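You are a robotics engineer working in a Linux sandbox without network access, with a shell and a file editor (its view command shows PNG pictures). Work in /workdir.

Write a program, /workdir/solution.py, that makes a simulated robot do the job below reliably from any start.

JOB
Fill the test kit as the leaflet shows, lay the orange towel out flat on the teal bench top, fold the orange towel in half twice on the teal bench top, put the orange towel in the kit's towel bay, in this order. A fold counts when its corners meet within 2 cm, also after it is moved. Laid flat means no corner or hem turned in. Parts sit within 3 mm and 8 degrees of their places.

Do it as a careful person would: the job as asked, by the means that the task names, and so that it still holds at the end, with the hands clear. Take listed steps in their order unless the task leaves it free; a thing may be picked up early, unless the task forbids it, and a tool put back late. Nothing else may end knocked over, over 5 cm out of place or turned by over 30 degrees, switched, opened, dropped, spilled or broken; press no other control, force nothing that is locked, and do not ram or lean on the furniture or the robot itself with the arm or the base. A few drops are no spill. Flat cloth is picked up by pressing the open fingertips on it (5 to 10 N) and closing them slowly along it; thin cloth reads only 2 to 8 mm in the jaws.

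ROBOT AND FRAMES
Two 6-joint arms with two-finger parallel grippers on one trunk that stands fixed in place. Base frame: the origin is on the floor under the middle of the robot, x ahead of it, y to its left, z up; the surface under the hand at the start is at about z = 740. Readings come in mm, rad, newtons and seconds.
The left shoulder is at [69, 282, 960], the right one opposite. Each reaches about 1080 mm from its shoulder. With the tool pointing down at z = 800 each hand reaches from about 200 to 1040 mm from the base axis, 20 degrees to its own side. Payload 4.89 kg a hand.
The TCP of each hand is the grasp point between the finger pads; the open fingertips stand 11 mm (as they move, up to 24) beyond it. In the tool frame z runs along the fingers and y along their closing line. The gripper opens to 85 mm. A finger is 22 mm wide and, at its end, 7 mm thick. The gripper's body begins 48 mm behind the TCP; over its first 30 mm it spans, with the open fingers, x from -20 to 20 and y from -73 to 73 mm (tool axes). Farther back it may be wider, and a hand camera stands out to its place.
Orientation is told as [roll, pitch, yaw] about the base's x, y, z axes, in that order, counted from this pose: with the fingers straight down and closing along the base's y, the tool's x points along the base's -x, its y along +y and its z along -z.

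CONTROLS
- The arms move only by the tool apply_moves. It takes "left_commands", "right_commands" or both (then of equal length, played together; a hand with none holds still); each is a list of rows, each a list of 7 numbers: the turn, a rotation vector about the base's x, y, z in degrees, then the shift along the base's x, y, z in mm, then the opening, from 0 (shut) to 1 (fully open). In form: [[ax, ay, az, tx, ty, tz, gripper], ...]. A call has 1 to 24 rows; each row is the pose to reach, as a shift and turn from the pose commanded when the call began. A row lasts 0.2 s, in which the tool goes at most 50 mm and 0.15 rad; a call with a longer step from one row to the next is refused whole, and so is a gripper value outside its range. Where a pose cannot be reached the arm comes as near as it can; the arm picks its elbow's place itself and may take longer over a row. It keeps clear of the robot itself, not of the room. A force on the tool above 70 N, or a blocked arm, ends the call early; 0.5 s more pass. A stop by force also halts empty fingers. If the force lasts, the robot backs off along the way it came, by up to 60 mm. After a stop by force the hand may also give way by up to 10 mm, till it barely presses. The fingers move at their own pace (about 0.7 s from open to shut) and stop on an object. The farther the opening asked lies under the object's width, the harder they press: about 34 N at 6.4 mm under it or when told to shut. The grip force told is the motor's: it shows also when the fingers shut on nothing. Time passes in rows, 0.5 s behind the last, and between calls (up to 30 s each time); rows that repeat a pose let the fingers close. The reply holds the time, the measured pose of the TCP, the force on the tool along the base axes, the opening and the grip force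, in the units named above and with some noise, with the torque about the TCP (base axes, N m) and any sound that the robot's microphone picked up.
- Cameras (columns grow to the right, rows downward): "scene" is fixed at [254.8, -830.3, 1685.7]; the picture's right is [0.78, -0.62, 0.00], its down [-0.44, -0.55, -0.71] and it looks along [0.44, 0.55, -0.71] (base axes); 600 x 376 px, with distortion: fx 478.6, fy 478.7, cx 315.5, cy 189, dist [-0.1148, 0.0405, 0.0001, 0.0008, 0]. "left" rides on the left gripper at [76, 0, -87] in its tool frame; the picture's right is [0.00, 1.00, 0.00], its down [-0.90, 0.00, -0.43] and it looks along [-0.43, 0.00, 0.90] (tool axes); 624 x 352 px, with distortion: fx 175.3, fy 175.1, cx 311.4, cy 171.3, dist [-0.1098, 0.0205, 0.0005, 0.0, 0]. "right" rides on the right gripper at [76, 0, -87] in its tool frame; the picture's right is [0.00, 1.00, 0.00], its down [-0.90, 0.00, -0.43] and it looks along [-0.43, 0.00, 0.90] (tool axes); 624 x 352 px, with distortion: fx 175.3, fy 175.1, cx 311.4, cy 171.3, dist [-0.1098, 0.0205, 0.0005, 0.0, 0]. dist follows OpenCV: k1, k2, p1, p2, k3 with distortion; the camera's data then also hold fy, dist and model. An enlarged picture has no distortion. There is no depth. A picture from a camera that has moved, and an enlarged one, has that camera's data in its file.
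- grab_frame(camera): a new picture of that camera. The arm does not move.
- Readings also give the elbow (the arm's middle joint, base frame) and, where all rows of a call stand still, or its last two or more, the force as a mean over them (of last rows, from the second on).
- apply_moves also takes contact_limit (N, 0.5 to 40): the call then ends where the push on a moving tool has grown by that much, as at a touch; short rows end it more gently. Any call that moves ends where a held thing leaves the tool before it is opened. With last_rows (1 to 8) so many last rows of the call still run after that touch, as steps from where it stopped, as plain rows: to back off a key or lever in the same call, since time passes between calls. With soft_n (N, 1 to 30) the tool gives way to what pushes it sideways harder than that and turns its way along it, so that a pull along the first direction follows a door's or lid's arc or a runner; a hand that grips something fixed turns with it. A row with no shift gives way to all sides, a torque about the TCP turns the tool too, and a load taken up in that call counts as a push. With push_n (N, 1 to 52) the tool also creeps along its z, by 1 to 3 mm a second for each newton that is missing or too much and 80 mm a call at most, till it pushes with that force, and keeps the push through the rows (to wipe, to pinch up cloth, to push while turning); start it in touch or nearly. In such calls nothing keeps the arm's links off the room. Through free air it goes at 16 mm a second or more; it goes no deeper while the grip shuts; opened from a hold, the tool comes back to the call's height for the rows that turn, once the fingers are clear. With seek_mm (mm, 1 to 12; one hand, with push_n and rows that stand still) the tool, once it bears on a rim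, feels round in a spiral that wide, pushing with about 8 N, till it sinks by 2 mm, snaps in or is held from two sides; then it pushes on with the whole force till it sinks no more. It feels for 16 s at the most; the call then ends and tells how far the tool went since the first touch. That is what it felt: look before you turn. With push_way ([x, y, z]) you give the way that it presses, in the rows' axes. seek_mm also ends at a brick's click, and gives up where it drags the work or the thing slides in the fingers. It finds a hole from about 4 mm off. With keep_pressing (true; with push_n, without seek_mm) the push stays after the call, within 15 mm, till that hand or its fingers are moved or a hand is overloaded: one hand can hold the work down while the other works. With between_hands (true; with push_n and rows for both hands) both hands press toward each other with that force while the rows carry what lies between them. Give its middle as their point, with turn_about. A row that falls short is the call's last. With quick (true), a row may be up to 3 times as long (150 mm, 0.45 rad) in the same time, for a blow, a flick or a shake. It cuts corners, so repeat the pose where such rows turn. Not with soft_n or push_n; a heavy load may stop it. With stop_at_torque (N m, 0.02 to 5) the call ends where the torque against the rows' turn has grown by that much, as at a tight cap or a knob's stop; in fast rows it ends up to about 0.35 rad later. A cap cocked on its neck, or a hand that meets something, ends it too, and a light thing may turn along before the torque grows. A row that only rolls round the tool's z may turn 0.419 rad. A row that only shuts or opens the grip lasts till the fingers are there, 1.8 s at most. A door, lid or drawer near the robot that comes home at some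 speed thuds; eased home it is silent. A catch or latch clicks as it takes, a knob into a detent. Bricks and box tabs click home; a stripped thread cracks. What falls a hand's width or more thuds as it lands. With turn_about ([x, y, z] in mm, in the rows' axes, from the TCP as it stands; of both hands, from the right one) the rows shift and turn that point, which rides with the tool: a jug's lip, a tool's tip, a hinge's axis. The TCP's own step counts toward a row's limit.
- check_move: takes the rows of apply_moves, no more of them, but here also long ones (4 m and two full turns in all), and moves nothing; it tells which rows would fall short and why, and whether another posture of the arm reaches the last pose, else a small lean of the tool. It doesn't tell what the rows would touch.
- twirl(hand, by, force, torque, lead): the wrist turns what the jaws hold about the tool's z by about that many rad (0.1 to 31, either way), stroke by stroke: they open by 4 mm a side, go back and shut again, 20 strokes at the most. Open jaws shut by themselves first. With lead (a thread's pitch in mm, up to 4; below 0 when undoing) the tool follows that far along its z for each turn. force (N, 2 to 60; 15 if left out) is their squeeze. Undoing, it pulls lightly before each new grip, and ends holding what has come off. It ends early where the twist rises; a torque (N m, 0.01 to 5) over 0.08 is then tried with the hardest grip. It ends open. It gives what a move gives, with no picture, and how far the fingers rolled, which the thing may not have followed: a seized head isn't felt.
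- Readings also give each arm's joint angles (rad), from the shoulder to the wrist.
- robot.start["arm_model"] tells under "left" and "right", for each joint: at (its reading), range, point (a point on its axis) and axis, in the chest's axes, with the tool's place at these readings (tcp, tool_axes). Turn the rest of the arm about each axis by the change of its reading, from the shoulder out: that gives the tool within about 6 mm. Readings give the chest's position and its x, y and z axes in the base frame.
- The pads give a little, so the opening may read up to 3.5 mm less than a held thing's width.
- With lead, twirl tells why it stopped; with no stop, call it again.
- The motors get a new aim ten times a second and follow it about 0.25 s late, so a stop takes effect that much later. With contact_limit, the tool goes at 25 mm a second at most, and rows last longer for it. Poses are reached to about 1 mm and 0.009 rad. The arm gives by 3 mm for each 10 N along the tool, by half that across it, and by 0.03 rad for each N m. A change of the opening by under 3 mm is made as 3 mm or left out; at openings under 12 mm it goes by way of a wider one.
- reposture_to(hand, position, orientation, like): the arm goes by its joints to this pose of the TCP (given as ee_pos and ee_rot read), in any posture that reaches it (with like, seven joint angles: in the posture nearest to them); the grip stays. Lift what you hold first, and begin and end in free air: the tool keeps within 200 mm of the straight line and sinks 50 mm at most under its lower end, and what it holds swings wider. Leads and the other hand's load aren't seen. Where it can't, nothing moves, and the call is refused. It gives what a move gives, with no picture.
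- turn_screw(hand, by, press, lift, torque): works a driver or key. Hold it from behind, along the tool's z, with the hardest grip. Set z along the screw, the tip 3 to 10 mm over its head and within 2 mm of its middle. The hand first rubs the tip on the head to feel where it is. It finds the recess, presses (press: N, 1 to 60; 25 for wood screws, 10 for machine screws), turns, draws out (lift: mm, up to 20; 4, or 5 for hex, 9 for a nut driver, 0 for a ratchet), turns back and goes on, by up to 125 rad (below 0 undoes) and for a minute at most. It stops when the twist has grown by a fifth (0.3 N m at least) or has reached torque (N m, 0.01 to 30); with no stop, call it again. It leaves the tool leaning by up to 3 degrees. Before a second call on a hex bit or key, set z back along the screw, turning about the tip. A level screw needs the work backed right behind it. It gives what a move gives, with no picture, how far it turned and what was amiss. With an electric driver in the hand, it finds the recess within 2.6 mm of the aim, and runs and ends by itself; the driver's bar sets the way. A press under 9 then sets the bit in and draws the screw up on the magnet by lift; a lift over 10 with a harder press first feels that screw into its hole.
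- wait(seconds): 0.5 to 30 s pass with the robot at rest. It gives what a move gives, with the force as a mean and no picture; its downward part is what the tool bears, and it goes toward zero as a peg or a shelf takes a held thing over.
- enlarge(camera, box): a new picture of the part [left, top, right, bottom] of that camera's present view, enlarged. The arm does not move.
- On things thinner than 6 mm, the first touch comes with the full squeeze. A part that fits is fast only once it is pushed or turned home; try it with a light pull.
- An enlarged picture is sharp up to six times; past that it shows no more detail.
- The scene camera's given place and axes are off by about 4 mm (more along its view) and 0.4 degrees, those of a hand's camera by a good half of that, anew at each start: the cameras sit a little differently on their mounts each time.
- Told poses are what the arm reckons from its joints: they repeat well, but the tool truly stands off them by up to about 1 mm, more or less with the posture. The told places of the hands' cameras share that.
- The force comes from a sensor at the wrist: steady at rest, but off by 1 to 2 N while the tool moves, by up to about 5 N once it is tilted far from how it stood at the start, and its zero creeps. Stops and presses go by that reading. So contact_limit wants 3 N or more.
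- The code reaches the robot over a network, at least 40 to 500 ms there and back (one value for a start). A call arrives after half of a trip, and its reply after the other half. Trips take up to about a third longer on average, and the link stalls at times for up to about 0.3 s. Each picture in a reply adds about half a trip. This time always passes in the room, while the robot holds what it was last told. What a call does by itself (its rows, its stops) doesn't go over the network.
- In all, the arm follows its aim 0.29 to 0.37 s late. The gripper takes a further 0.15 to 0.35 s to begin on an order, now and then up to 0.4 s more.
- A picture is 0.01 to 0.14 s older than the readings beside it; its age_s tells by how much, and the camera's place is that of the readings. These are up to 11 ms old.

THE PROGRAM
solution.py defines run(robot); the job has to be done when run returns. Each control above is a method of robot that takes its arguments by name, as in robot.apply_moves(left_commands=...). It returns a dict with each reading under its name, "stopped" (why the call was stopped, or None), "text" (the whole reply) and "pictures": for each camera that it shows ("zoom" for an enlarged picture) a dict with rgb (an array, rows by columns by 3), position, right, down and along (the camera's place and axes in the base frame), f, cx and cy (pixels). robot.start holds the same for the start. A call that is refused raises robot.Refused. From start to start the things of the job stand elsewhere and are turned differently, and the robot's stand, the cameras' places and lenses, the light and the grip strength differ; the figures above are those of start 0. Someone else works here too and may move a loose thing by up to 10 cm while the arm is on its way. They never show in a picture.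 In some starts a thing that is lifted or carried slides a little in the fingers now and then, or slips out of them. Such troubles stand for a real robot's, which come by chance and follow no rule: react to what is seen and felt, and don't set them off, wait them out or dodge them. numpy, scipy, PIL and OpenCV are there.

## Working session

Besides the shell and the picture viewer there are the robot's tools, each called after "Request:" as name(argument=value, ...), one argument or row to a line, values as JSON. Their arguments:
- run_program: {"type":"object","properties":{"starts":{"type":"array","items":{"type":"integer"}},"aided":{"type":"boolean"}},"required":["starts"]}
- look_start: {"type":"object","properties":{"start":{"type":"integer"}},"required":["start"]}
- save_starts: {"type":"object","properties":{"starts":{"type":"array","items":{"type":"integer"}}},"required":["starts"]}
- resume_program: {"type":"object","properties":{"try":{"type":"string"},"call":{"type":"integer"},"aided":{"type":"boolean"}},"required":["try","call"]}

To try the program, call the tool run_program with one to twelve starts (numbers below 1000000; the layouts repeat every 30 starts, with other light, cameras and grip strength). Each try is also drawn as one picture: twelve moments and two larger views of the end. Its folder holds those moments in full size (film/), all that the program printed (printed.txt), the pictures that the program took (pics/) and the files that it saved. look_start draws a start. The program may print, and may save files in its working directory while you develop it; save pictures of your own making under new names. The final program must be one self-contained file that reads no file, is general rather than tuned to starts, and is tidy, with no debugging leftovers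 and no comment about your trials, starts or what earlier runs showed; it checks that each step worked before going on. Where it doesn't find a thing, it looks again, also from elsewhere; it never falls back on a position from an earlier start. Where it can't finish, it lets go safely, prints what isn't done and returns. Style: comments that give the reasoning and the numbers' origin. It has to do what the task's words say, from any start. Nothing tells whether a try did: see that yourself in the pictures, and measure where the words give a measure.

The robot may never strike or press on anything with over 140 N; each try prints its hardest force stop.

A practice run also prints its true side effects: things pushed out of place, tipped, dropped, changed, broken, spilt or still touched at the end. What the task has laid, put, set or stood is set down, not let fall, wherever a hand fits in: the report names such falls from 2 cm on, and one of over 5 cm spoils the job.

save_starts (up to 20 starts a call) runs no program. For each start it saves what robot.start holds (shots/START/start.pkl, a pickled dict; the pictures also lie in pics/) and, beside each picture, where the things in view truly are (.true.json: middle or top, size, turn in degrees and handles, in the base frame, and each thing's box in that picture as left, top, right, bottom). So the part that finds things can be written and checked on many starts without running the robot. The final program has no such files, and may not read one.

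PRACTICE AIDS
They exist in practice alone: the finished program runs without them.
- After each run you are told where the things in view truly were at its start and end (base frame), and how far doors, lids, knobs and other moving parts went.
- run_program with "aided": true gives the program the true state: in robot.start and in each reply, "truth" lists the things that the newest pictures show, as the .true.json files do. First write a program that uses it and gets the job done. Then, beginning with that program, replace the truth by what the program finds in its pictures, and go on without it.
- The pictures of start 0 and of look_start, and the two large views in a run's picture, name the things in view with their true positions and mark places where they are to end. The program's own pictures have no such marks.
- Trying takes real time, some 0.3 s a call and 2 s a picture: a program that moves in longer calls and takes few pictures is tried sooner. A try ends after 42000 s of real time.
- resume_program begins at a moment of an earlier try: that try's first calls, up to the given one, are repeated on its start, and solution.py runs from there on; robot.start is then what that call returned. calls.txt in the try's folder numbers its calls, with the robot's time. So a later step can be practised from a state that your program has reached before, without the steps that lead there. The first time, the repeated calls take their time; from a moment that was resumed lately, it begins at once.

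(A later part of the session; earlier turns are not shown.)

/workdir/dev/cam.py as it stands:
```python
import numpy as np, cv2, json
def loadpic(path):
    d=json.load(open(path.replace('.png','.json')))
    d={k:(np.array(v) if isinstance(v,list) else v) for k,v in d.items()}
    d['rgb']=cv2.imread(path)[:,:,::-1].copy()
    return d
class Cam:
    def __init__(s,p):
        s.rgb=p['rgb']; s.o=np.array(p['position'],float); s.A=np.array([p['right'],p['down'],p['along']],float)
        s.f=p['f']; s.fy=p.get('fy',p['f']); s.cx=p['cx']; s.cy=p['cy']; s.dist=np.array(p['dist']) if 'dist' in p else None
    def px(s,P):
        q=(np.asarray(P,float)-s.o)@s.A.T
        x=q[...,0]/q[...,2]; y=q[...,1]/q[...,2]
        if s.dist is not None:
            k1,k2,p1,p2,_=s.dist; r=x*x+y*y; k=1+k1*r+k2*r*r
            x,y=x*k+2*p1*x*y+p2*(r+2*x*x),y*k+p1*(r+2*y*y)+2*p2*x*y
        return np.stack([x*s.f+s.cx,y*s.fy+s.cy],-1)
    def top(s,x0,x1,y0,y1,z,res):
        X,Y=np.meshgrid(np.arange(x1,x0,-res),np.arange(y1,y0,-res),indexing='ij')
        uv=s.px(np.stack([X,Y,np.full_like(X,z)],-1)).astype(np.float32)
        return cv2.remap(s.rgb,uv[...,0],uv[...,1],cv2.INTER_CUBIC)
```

```bash
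cd /workdir/runs; for s in 0 1 2 3 4 5 6 7 8 9 10 11; do d=012_start$s; echo $s $(grep '#' $d/log.txt | grep -v pic | tail -1 | cut -d' ' -f3-5) $(grep -E '^(area|PAIR|FLAT|drag|pinch ->|Unfin)' $d/log.txt | sed 's/pinch -> //' | cut -d' ' -f1,2 | cut -c1-10| sed 's/area//'); done
```

```text
0 #178 t350.9 r3075 0.39 True 0.32 PAIR 3 False 0.35 PAIR 3 False 0.39 PAIR 3 True 0.42 PAIR 3 False 0.44
1 #161 t293.9 r2192 0.52 PAIR 1 False 0.55 PAIR 1 False 0.56 PAIR 1 False 0.57 False 0.58 PAIR 1 False 0.59
2 #176 t324.3 r2994 0.44 True 0.37 PAIR 3 True 0.35 PAIR 3 True 0.37 PAIR 2 True 0.72 PAIR 2 True 0.91
3 #186 t397.7 r3451 0.43 True 0.42 PAIR 3 True 0.39 PAIR 3 True 0.37 PAIR 3 True 0.34 PAIR 3 True 0.35
4 #168 t323.3 r1961 0.48 PAIR 1 True 0.7 PAIR 3 False 0.71 PAIR 3 False 0.76 PAIR 3 True 0.9 PAIR 1 False 0.88
5 #173 t316.8 r2072 0.34 drag Shape True 0.65 False 0.61 True 0.49 PAIR 3 True 0.83 PAIR 2 True 0.72
6 #177 t343.8 r2465 0.32 True 0.44 PAIR 2 True 0.78 PAIR 0 False 0.8 PAIR 0 False 0.8 PAIR 0 False 0.85
7 #179 t348.0 r2481 0.37 True 0.31 True 0.46 PAIR 1 True 0.68 PAIR 3 False 0.67 PAIR 3 False 0.65
8 #176 t397.4 r3222 0.38 True 0.42 True 0.41 PAIR 1 True 0.52 PAIR 1 True 0.56 PAIR 1 False 0.6
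9 #174 t297.0 r1662 0.36 PAIR 1 True 0.73 PAIR 3 False 0.72 PAIR 3 False 0.72 PAIR 3 False 0.72 PAIR 3 False 0.72
10 #179 t354.8 r2518 0.37 PAIR 1 drag Shape True 0.57 PAIR 1 True 0.61 PAIR 1 True 0.68 PAIR 1 True 0.64 PAIR 1 True 0.65
11 #164 t306.2 r2093 0.34 PAIR 1 True 0.74 PAIR 3 False 0.78 PAIR 3 False 0.79 PAIR 3 False 0.8 PAIR 3 False 0.81
```

```bash
cd /workdir; python3 dev/seq.py 6 runs/012_start{0,1,2,3,4,5}; cp out/a.png out/b.png; python3 dev/seq.py 6 runs/012_start{6,7,8,9,10,11}; cd runs; for s in 0 1 4 5 6 7 8 9 11; do echo "== $s $(grep variant 012_start$s/log.txt | cut -d' ' -f7-)"; sed -n '/^front/,$p' 012_start$s/log.txt | grep -A1 push_n | grep -v '^--' | sed -E 's/\[[-0-9.]+, [-0-9.]+, ([-0-9.]+)\] F\[[-0-9.]+, [-0-9.]+, ([-0-9.]+)\]/ \1 F\2/g; s/ r[0-9]+ n[0-9]+//g; s/ +/ /g; s/push_n=[0-9]+//; s/stopped in row/st/; s/the held thing.*/LEFT/' | cut -c1-100 | paste - - | sed -E 's/\t #[0-9]+ t[0-9.]+/ |/; s/ t[0-9.]+//'| cut -c1-150; done; grep CHECK 012_start0/log.txt | cut -c1-700
```

```text
== 0 pinch 42.0 along False push 7
 #136  L 766.3 F6.0 w4.1 R 768.4 F7.2 w5.9  | L 783.5 F-0.6 w3.7 R 782.3 F-0.4 w5.9 
 #147  L 766.7 F7.8 w0.0 R 769.5 F6.4 w6.3  | L 781.9 F-0.3 w0.0 R 782.5 F-0.2 w3.3 
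 #155  L 765.8 F7.5 w0.0 R 769.4 F6.3 w7.8  | L 782.3 F-0.5 w0.0 R 782.2 F-0.1 w5.2 
 #163  L 765.8 F8.0 w1.1 R 768.8 F7.1 w7.0  | L 782.5 F-0.5 w1.1 R 782.1 F0.0 w4.4 
 #174  L 766.6 F7.7 w1.1 R 768.3 F7.0 w0.0  | L 782.4 F-0.7 w1.1 R 782.8 F-0.3 w0.0 
== 1 pinch 42.0 along False push 10
 #125  L 766.4 F10.5 w6.0 R 766.0 F10.6 w0.0  | L 782.9 F0.4 w3.6 R 781.7 F-1.3 w0.0 st 2 (right hand): LEFT
 #133  L 767.8 F10.3 w6.4 R 766.1 F10.9 w0.0  | L 782.2 F0.6 w5.2 R 780.7 F-0.8 w0.0 st 2 (right hand): LEFT
 #141  L 771.9 F11.7 w6.0 R 766.1 F9.9 w0.0  | L 780.1 F0.7 w4.8 R 781.3 F-0.5 w0.0 st 2 (right hand): LEFT
 #149  L 765.0 F4.3 w0.0 R 766.9 F9.0 w6.8  | L 784.2 F0.4 w0.0 R 779.8 F-1.0 w6.4 
 #157  L 765.9 F9.3 w6.0 R 765.8 F9.5 w0.0  | L 781.4 F0.3 w4.8 R 781.8 F-0.3 w0.0 st 2 (right hand): LEFT
== 4 pinch 50.0 along False push 10
 #126  L 767.0 F10.3 w4.0 R 766.9 F8.7 w6.8  | L 782.2 F-0.2 w3.6 R 781.4 F-0.4 w2.3 
 #137  L 765.3 F23.1 w0.0 R 766.0 F9.3 w2.0  | L 782.7 F0.0 w0.0 R 782.2 F-0.4 w2.0 
 #145  L 765.4 F14.5 w0.0 R 766.2 F9.8 w2.9  | L 782.4 F0.3 w0.0 R 782.0 F-0.1 w2.9 st 2 (left hand): LEFT
 #153  L 765.9 F7.3 w2.0 R 766.0 F11.0 w2.3  | L 782.4 F0.2 w2.0 R 781.6 F-0.2 w2.3 
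 #164  L 766.4 F9.8 w7.2 R 766.5 F9.0 w0.0  | L 781.7 F0.0 w2.3 R 782.1 F-0.9 w0.0 
== 5 pinch 50.0 along False push 8
 #126  L 767.8 F7.2 w14.4  | L 783.3 F-0.1 w14.4 
 #136  L 766.2 F8.8 w0.0 R 766.0 F7.6 w4.3  | L 782.0 F-0.3 w0.0 R 782.8 F-0.5 w4.3 
 #144  L 766.2 F9.1 w2.3 R 766.0 F6.9 w6.6  | L 782.3 F0.1 w2.3 R 782.3 F-0.3 w5.5 
 #155  L 766.9 F8.2 w7.0 R 766.7 F8.0 w6.2  | L 782.3 F0.2 w2.0 R 782.2 F-0.4 w2.7 
 #166  L 767.3 F7.8 w2.7 R 767.3 F9.0 w2.7  | L 782.9 F0.0 w2.7 R 782.5 F-0.6 w2.7 
== 6 pinch 50.0 along False push 7
 #135  L 768.1 F7.4 w3.8 R 766.4 F8.5 w8.0  | L 783.2 F-0.1 w3.8 R 781.9 F0.0 w3.1 
 #146  L 766.1 F6.8 w2.1 R 766.2 F8.4 w5.2  | L 782.9 F-0.5 w2.1 R 782.4 F-0.2 w2.8 
 #157  L 765.5 F7.1 w0.0 R 765.7 F6.0 w0.0  | L 783.7 F0.3 w0.0 R 782.1 F0.0 w0.0 
 #165  L 765.8 F3.7 w0.0 R 765.5 F6.5 w0.0  | L 783.0 F0.4 w0.0 R 782.8 F-0.2 w0.0 
 #173  L 765.5 F7.0 w0.0 R 765.9 F6.8 w4.9  | L 783.5 F-0.5 w0.0 R 782.3 F-0.3 w2.4 
== 7 pinch 50.0 along False push 10
 #134  L 767.6 F5.5 w1.7 R 768.8 F8.1 w3.1 st 7 (right hand): the arm was blocked (hand on th | L 786.0 F-0.5 w1.7 R 785.3 F-0.2 w3.1 
 #145  L 766.4 F9.9 w2.3 R 767.3 F9.5 w6.3  | L 781.9 F-0.4 w2.3 R 781.0 F-0.3 w4.4 
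 #156  L 766.7 F10.3 w4.0 R 766.2 F9.9 w3.6  | L 781.6 F0.0 w4.0 R 780.7 F0.5 w3.6 
 #167  L 765.0 F9.3 w0.0 R 765.4 F10.3 w2.1  | L 781.7 F0.0 w0.0 R 781.4 F-0.5 w2.1 st 2 (left hand): LEFT
 #175  L 765.0 F12.1 w0.0 R 765.5 F8.8 w2.1  | L 782.1 F-0.2 w0.0 R 782.1 F-0.5 w2.1 st 2 (left hand): LEFT
== 8 pinch 46.0 along True push 8
 #128  L 767.3 F9.9 w4.4 R 766.5 F7.7 w3.1  | L 782.5 F0.3 w3.9 R 781.7 F-0.8 w2.9 
 #139  L 769.0 F8.7 w4.4 R 765.4 F8.0 w2.1  | L 782.7 F0.3 w3.9 R 781.2 F-0.9 w2.1 
 #150  L 766.4 F6.9 w2.3 R 765.8 F8.8 w2.9  | L 782.9 F0.2 w2.3 R 781.3 F-0.7 w2.9 
 #161  L 765.8 F3.3 w2.9 R 766.1 F7.2 w6.5  | L 784.1 F0.4 w2.9 R 782.3 F-0.8 w5.7 
 #172  L 765.9 F7.9 w0.0 R 765.8 F7.6 w7.3  | L 782.3 F0.4 w0.0 R 782.5 F-0.4 w2.1 
== 9 pinch 46.0 along True push 7
 #135  L 766.9 F8.0 w10.5 R 767.3 F6.2 w2.3  | L 783.2 F-0.1 w2.3 R 782.1 F0.2 w2.3 
 #146  L 765.9 F6.8 w0.0 R 765.4 F7.9 w0.0  | L 782.7 F0.3 w0.0 R 783.4 F0.4 w0.0 st 2 (right hand): LEFT
 #154  L 765.8 F7.1 w0.0 R 765.6 F6.8 w0.0  | L 783.4 F-0.1 w0.0 R 782.5 F0.1 w0.0 st 2 (left hand): LEFT
 #162  L 765.8 F6.6 w0.0 R 765.7 F7.1 w0.0  | L 783.9 F-0.8 w0.0 R 783.3 F-0.1 w0.0 
 #170  L 766.0 F7.2 w0.0 R 765.6 F7.2 w0.0  | L 783.3 F0.2 w0.0 R 783.4 F-0.1 w0.0 
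== 11 pinch 46.0 along True push 8
 #125  L 766.4 F6.5 w2.5 R 768.1 F9.1 w10.4  | L 783.6 F-0.8 w2.5 R 782.0 F0.2 w12.0 
 #136  L 765.3 F15.9 w0.3 R 766.1 F2.3 w0.0  | L 782.2 F-0.8 w0.3 R 783.1 F-0.4 w0.0 
 #144  L 765.3 F13.9 w0.0 R 765.9 F2.5 w0.0  | L 782.9 F-0.1 w0.0 R 783.0 F0.4 w0.0 
 #152  L 765.6 F5.0 w0.0 R 765.7 F3.0 w0.0  | L 782.6 F-0.2 w0.0 R 784.3 F0.6 w0.0 
 #160  L 765.3 F7.3 w0.0 R 765.9 F2.6 w0.0  | L 782.0 F0.1 w0.0 R 782.8 F0.0 w0.0 st 2 (left hand): LEFT
CHECK {'stopped': None, 'text': 'every row is in reach', 'every row is in reach': '', 'pictures': {}}
CHECK {'stopped': None, 'text': 'left hand would fall short: row 1 (row 1: joint 3 at its end (1 is at the shoulder); short by 477.0 mm and 0.0 rad; no clear posture reaches the last pose from here)', 'left hand would fall short': 'row 1 (row 1: joint 3 at its end (1 is at the shoulder); short by 477.0 mm and 0.0 rad; no clear posture reaches the last pose from here)', 'pictures': {}}
```

View /workdir/out/b.png

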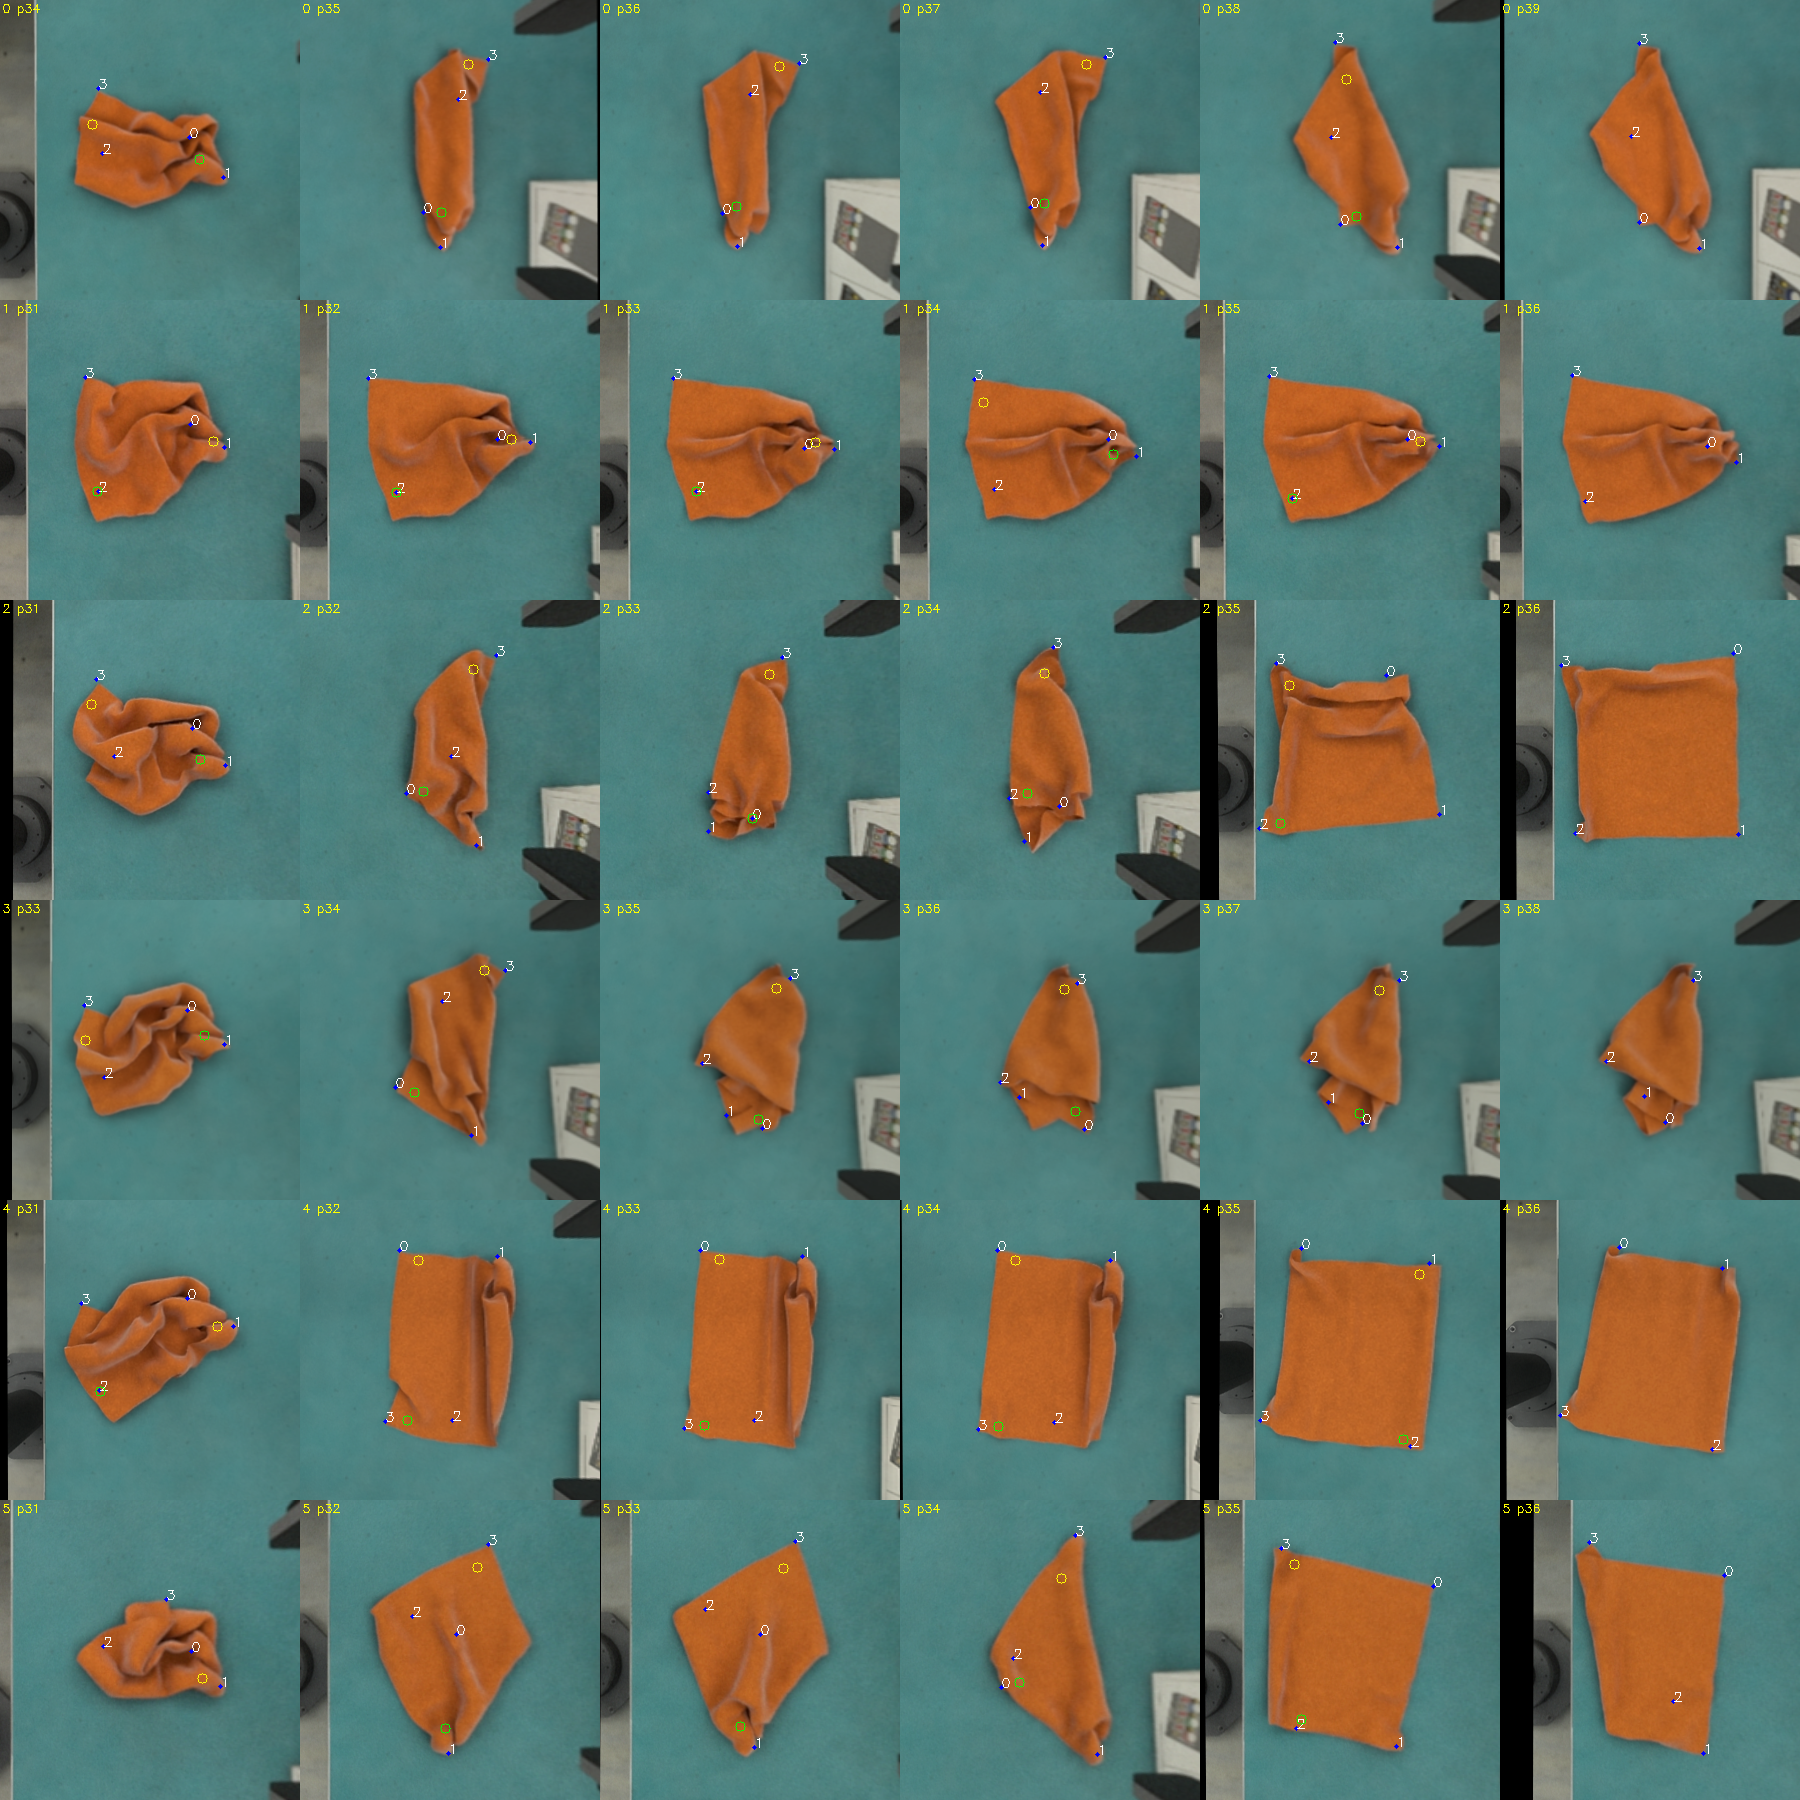

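View /workdir/out/a.png

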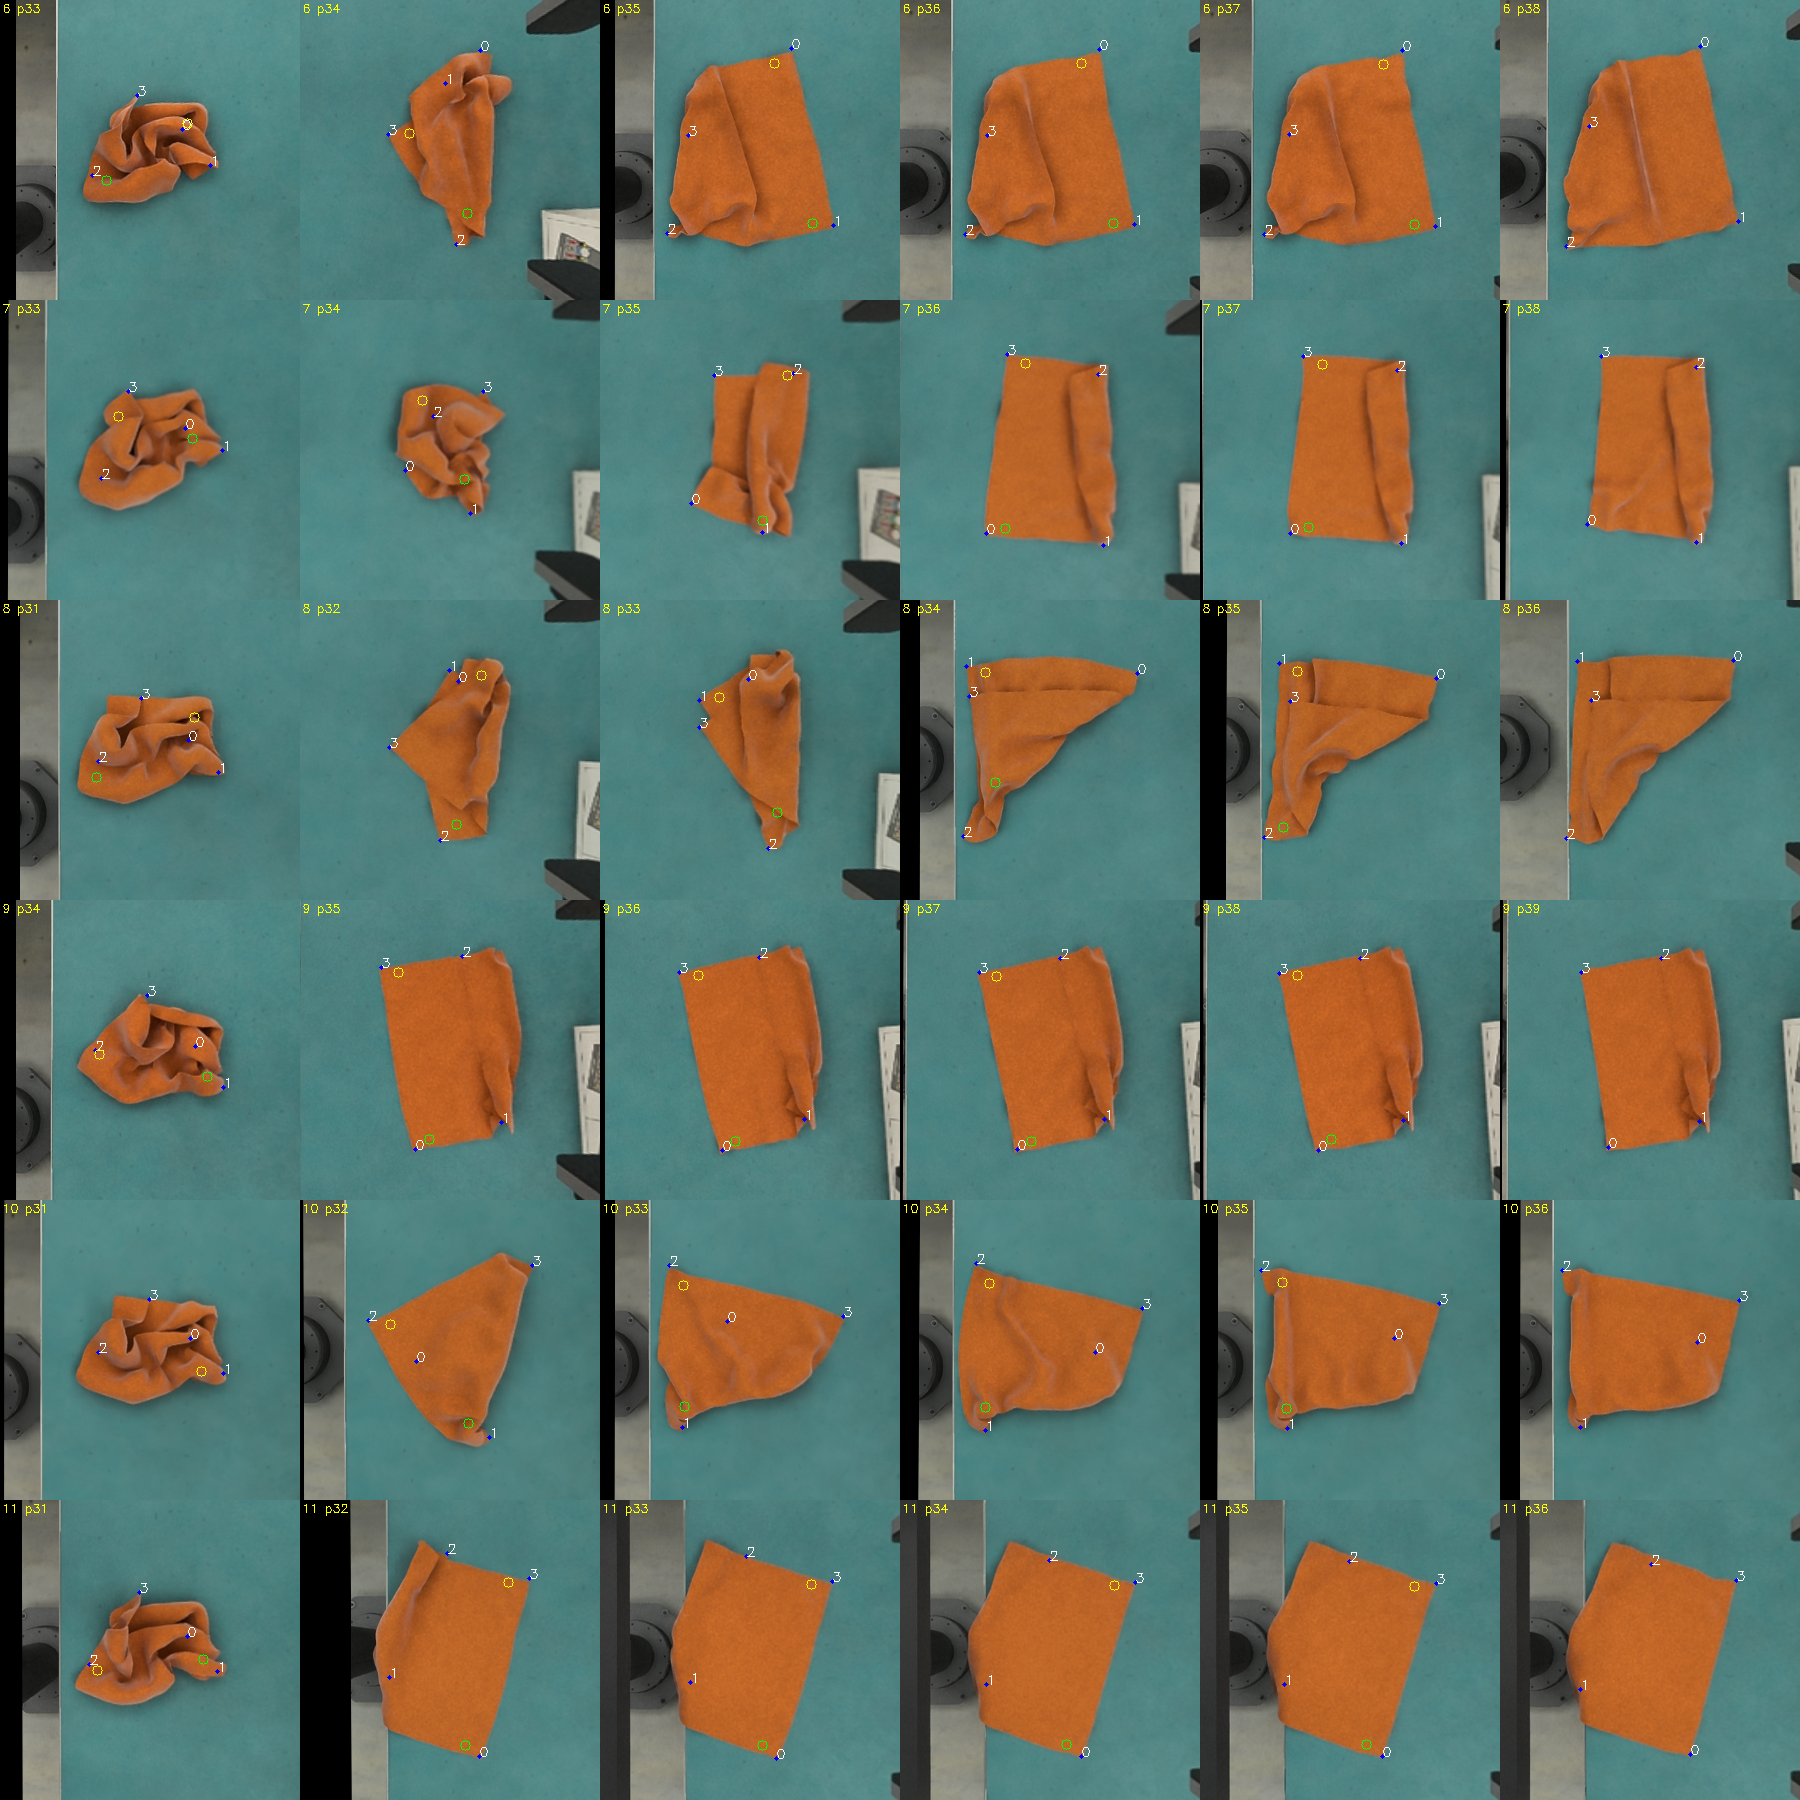

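```bash
cd /workdir && ls -la . src dev runs | head -150 && wc -l src/* dev/*.py
```

```text
.:
total 96
drwxr-xr-x  9 agent agent  4096 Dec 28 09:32 .
drwxr-xr-x 22 root  root   4096 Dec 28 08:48 ..
drwxr-xr-x  2 agent agent  4096 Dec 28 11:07 dev
drwxr-xr-x  2 agent agent  4096 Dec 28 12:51 out
drwxr-xr-x  2 agent agent  4096 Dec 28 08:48 pics
drwxr-xr-x 48 agent agent  4096 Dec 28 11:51 runs
drwxr-xr-x 32 agent agent  4096 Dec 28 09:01 shots
-rw-r--r--  1 agent agent 54666 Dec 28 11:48 solution.py
drwxr-xr-x  2 agent agent  4096 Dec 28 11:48 src
drwxr-xr-x  3 agent agent  4096 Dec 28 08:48 start0

dev:
total 132
drwxr-xr-x 2 agent agent  4096 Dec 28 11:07 .
drwxr-xr-x 9 agent agent  4096 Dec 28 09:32 ..
-rw-r--r-- 1 agent agent  2460 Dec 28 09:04 base.py
-rw-r--r-- 1 agent agent   263 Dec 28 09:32 build.py
-rw-r--r-- 1 agent agent  1086 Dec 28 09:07 cam.py
-rw-r--r-- 1 agent agent   888 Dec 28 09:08 cols.py
-rw-r--r-- 1 agent agent  1590 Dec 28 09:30 dims.py
-rw-r--r-- 1 agent agent  2293 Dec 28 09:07 fitcase.py
-rw-r--r-- 1 agent agent  3109 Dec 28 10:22 harness.py
-rw-r--r-- 1 agent agent 49122 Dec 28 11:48 lib.py
-rw-r--r-- 1 agent agent   996 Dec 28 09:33 main_kit.py
-rw-r--r-- 1 agent agent  3744 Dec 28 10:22 mock.py
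-rw-r--r-- 1 agent agent   701 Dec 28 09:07 mont.py
-rw-r--r-- 1 agent agent  2072 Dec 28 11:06 seq.py
-rw-r--r-- 1 agent agent  1481 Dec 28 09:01 sheet.py
-rw-r--r-- 1 agent agent  1245 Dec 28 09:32 t1.py
-rw-r--r-- 1 agent agent   583 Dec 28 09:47 t2.py
-rw-r--r-- 1 agent agent   974 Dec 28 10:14 t3.py
-rw-r--r-- 1 agent agent  1362 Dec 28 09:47 x0.py
-rw-r--r-- 1 agent agent   982 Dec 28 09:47 x1.py
-rw-r--r-- 1 agent agent  2431 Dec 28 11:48 x2.py
-rw-r--r-- 1 agent agent  1566 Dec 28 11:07 x3.py

runs:
total 192
drwxr-xr-x 48 agent agent 4096 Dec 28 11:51 .
drwxr-xr-x  9 agent agent 4096 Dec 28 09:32 ..
drwxr-xr-x  3 agent agent 4096 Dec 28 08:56 002_start1
drwxr-xr-x  4 agent agent 4096 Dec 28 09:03 004_start7
drwxr-xr-x  4 agent agent 4096 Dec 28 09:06 005_start7
drwxr-xr-x  4 agent agent 4096 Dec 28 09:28 006_start7
drwxr-xr-x  4 agent agent 4096 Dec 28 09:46 007_start10
drwxr-xr-x  4 agent agent 4096 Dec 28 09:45 007_start11
drwxr-xr-x  4 agent agent 4096 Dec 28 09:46 007_start3
drwxr-xr-x  4 agent agent 4096 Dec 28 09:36 007_start8
drwxr-xr-x  4 agent agent 4096 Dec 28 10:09 008_start10
drwxr-xr-x  4 agent agent 4096 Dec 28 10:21 009_start11
drwxr-xr-x  4 agent agent 4096 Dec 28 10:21 009_start12
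drwxr-xr-x  4 agent agent 4096 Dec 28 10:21 009_start13
drwxr-xr-x  4 agent agent 4096 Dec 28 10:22 009_start15
drwxr-xr-x  4 agent agent 4096 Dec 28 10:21 009_start16
drwxr-xr-x  4 agent agent 4096 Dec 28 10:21 009_start18
drwxr-xr-x  4 agent agent 4096 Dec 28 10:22 009_start23
drwxr-xr-x  4 agent agent 4096 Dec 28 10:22 009_start24
drwxr-xr-x  4 agent agent 4096 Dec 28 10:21 009_start26
drwxr-xr-x  4 agent agent 4096 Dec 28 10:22 009_start27
drwxr-xr-x  4 agent agent 4096 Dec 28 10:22 009_start3
drwxr-xr-x  4 agent agent 4096 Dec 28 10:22 009_start9
drwxr-xr-x  4 agent agent 4096 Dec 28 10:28 010_start11
drwxr-xr-x  4 agent agent 4096 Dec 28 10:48 010_start12
drwxr-xr-x  4 agent agent 4096 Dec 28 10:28 010_start13
drwxr-xr-x  4 agent agent 4096 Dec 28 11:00 010_start15
drwxr-xr-x  4 agent agent 4096 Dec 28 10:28 010_start16
drwxr-xr-x  4 agent agent 4096 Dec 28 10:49 010_start18
drwxr-xr-x  4 agent agent 4096 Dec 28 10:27 010_start23
drwxr-xr-x  4 agent agent 4096 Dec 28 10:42 010_start24
drwxr-xr-x  4 agent agent 4096 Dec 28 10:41 010_start26
drwxr-xr-x  4 agent agent 4096 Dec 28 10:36 010_start27
drwxr-xr-x  4 agent agent 4096 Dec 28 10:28 010_start3
drwxr-xr-x  4 agent agent 4096 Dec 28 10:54 010_start9
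drwxr-xr-x  4 agent agent 4096 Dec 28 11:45 011_start18
drwxr-xr-x  4 agent agent 4096 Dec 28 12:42 012_start0
drwxr-xr-x  4 agent agent 4096 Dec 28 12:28 012_start1
drwxr-xr-x  4 agent agent 4096 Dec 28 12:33 012_start10
drwxr-xr-x  4 agent agent 4096 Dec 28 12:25 012_start11
drwxr-xr-x  4 agent agent 4096 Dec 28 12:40 012_start2
drwxr-xr-x  4 agent agent 4096 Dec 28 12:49 012_start3
drwxr-xr-x  4 agent agent 4096 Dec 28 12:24 012_start4
drwxr-xr-x  4 agent agent 4096 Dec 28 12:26 012_start5
drwxr-xr-x  4 agent agent 4096 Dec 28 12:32 012_start6
drwxr-xr-x  4 agent agent 4096 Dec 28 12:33 012_start7
drwxr-xr-x  4 agent agent 4096 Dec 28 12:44 012_start8
drwxr-xr-x  4 agent agent 4096 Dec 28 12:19 012_start9

src:
total 68
drwxr-xr-x 2 agent agent  4096 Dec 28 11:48 .
drwxr-xr-x 9 agent agent  4096 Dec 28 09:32 ..
-rw-r--r-- 1 agent agent  5937 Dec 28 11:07 10_motion.py
-rw-r--r-- 1 agent agent  5605 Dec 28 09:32 20_vision.py
-rw-r--r-- 1 agent agent 11815 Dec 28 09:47 30_kit_vision.py
-rw-r--r-- 1 agent agent 10884 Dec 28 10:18 40_kit.py
-rw-r--r-- 1 agent agent  4252 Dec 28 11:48 50_towel_vision.py
-rw-r--r-- 1 agent agent 10629 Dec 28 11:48 60_towel.py
   138 src/10_motion.py
   131 src/20_vision.py
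   236 src/30_kit_vision.py
   206 src/40_kit.py
    85 src/50_towel_vision.py
   202 src/60_towel.py
    46 dev/base.py
     6 dev/build.py
    21 dev/cam.py
    13 dev/cols.py
    20 dev/dims.py
    42 dev/fitcase.py
    57 dev/harness.py
   998 dev/lib.py
    22 dev/main_kit.py
    55 dev/mock.py
    13 dev/mont.py
    40 dev/seq.py
    26 dev/sheet.py
    16 dev/t1.py
    12 dev/t2.py
    16 dev/t3.py
    21 dev/x0.py
    18 dev/x1.py
    36 dev/x2.py
    23 dev/x3.py
  2499 total
```

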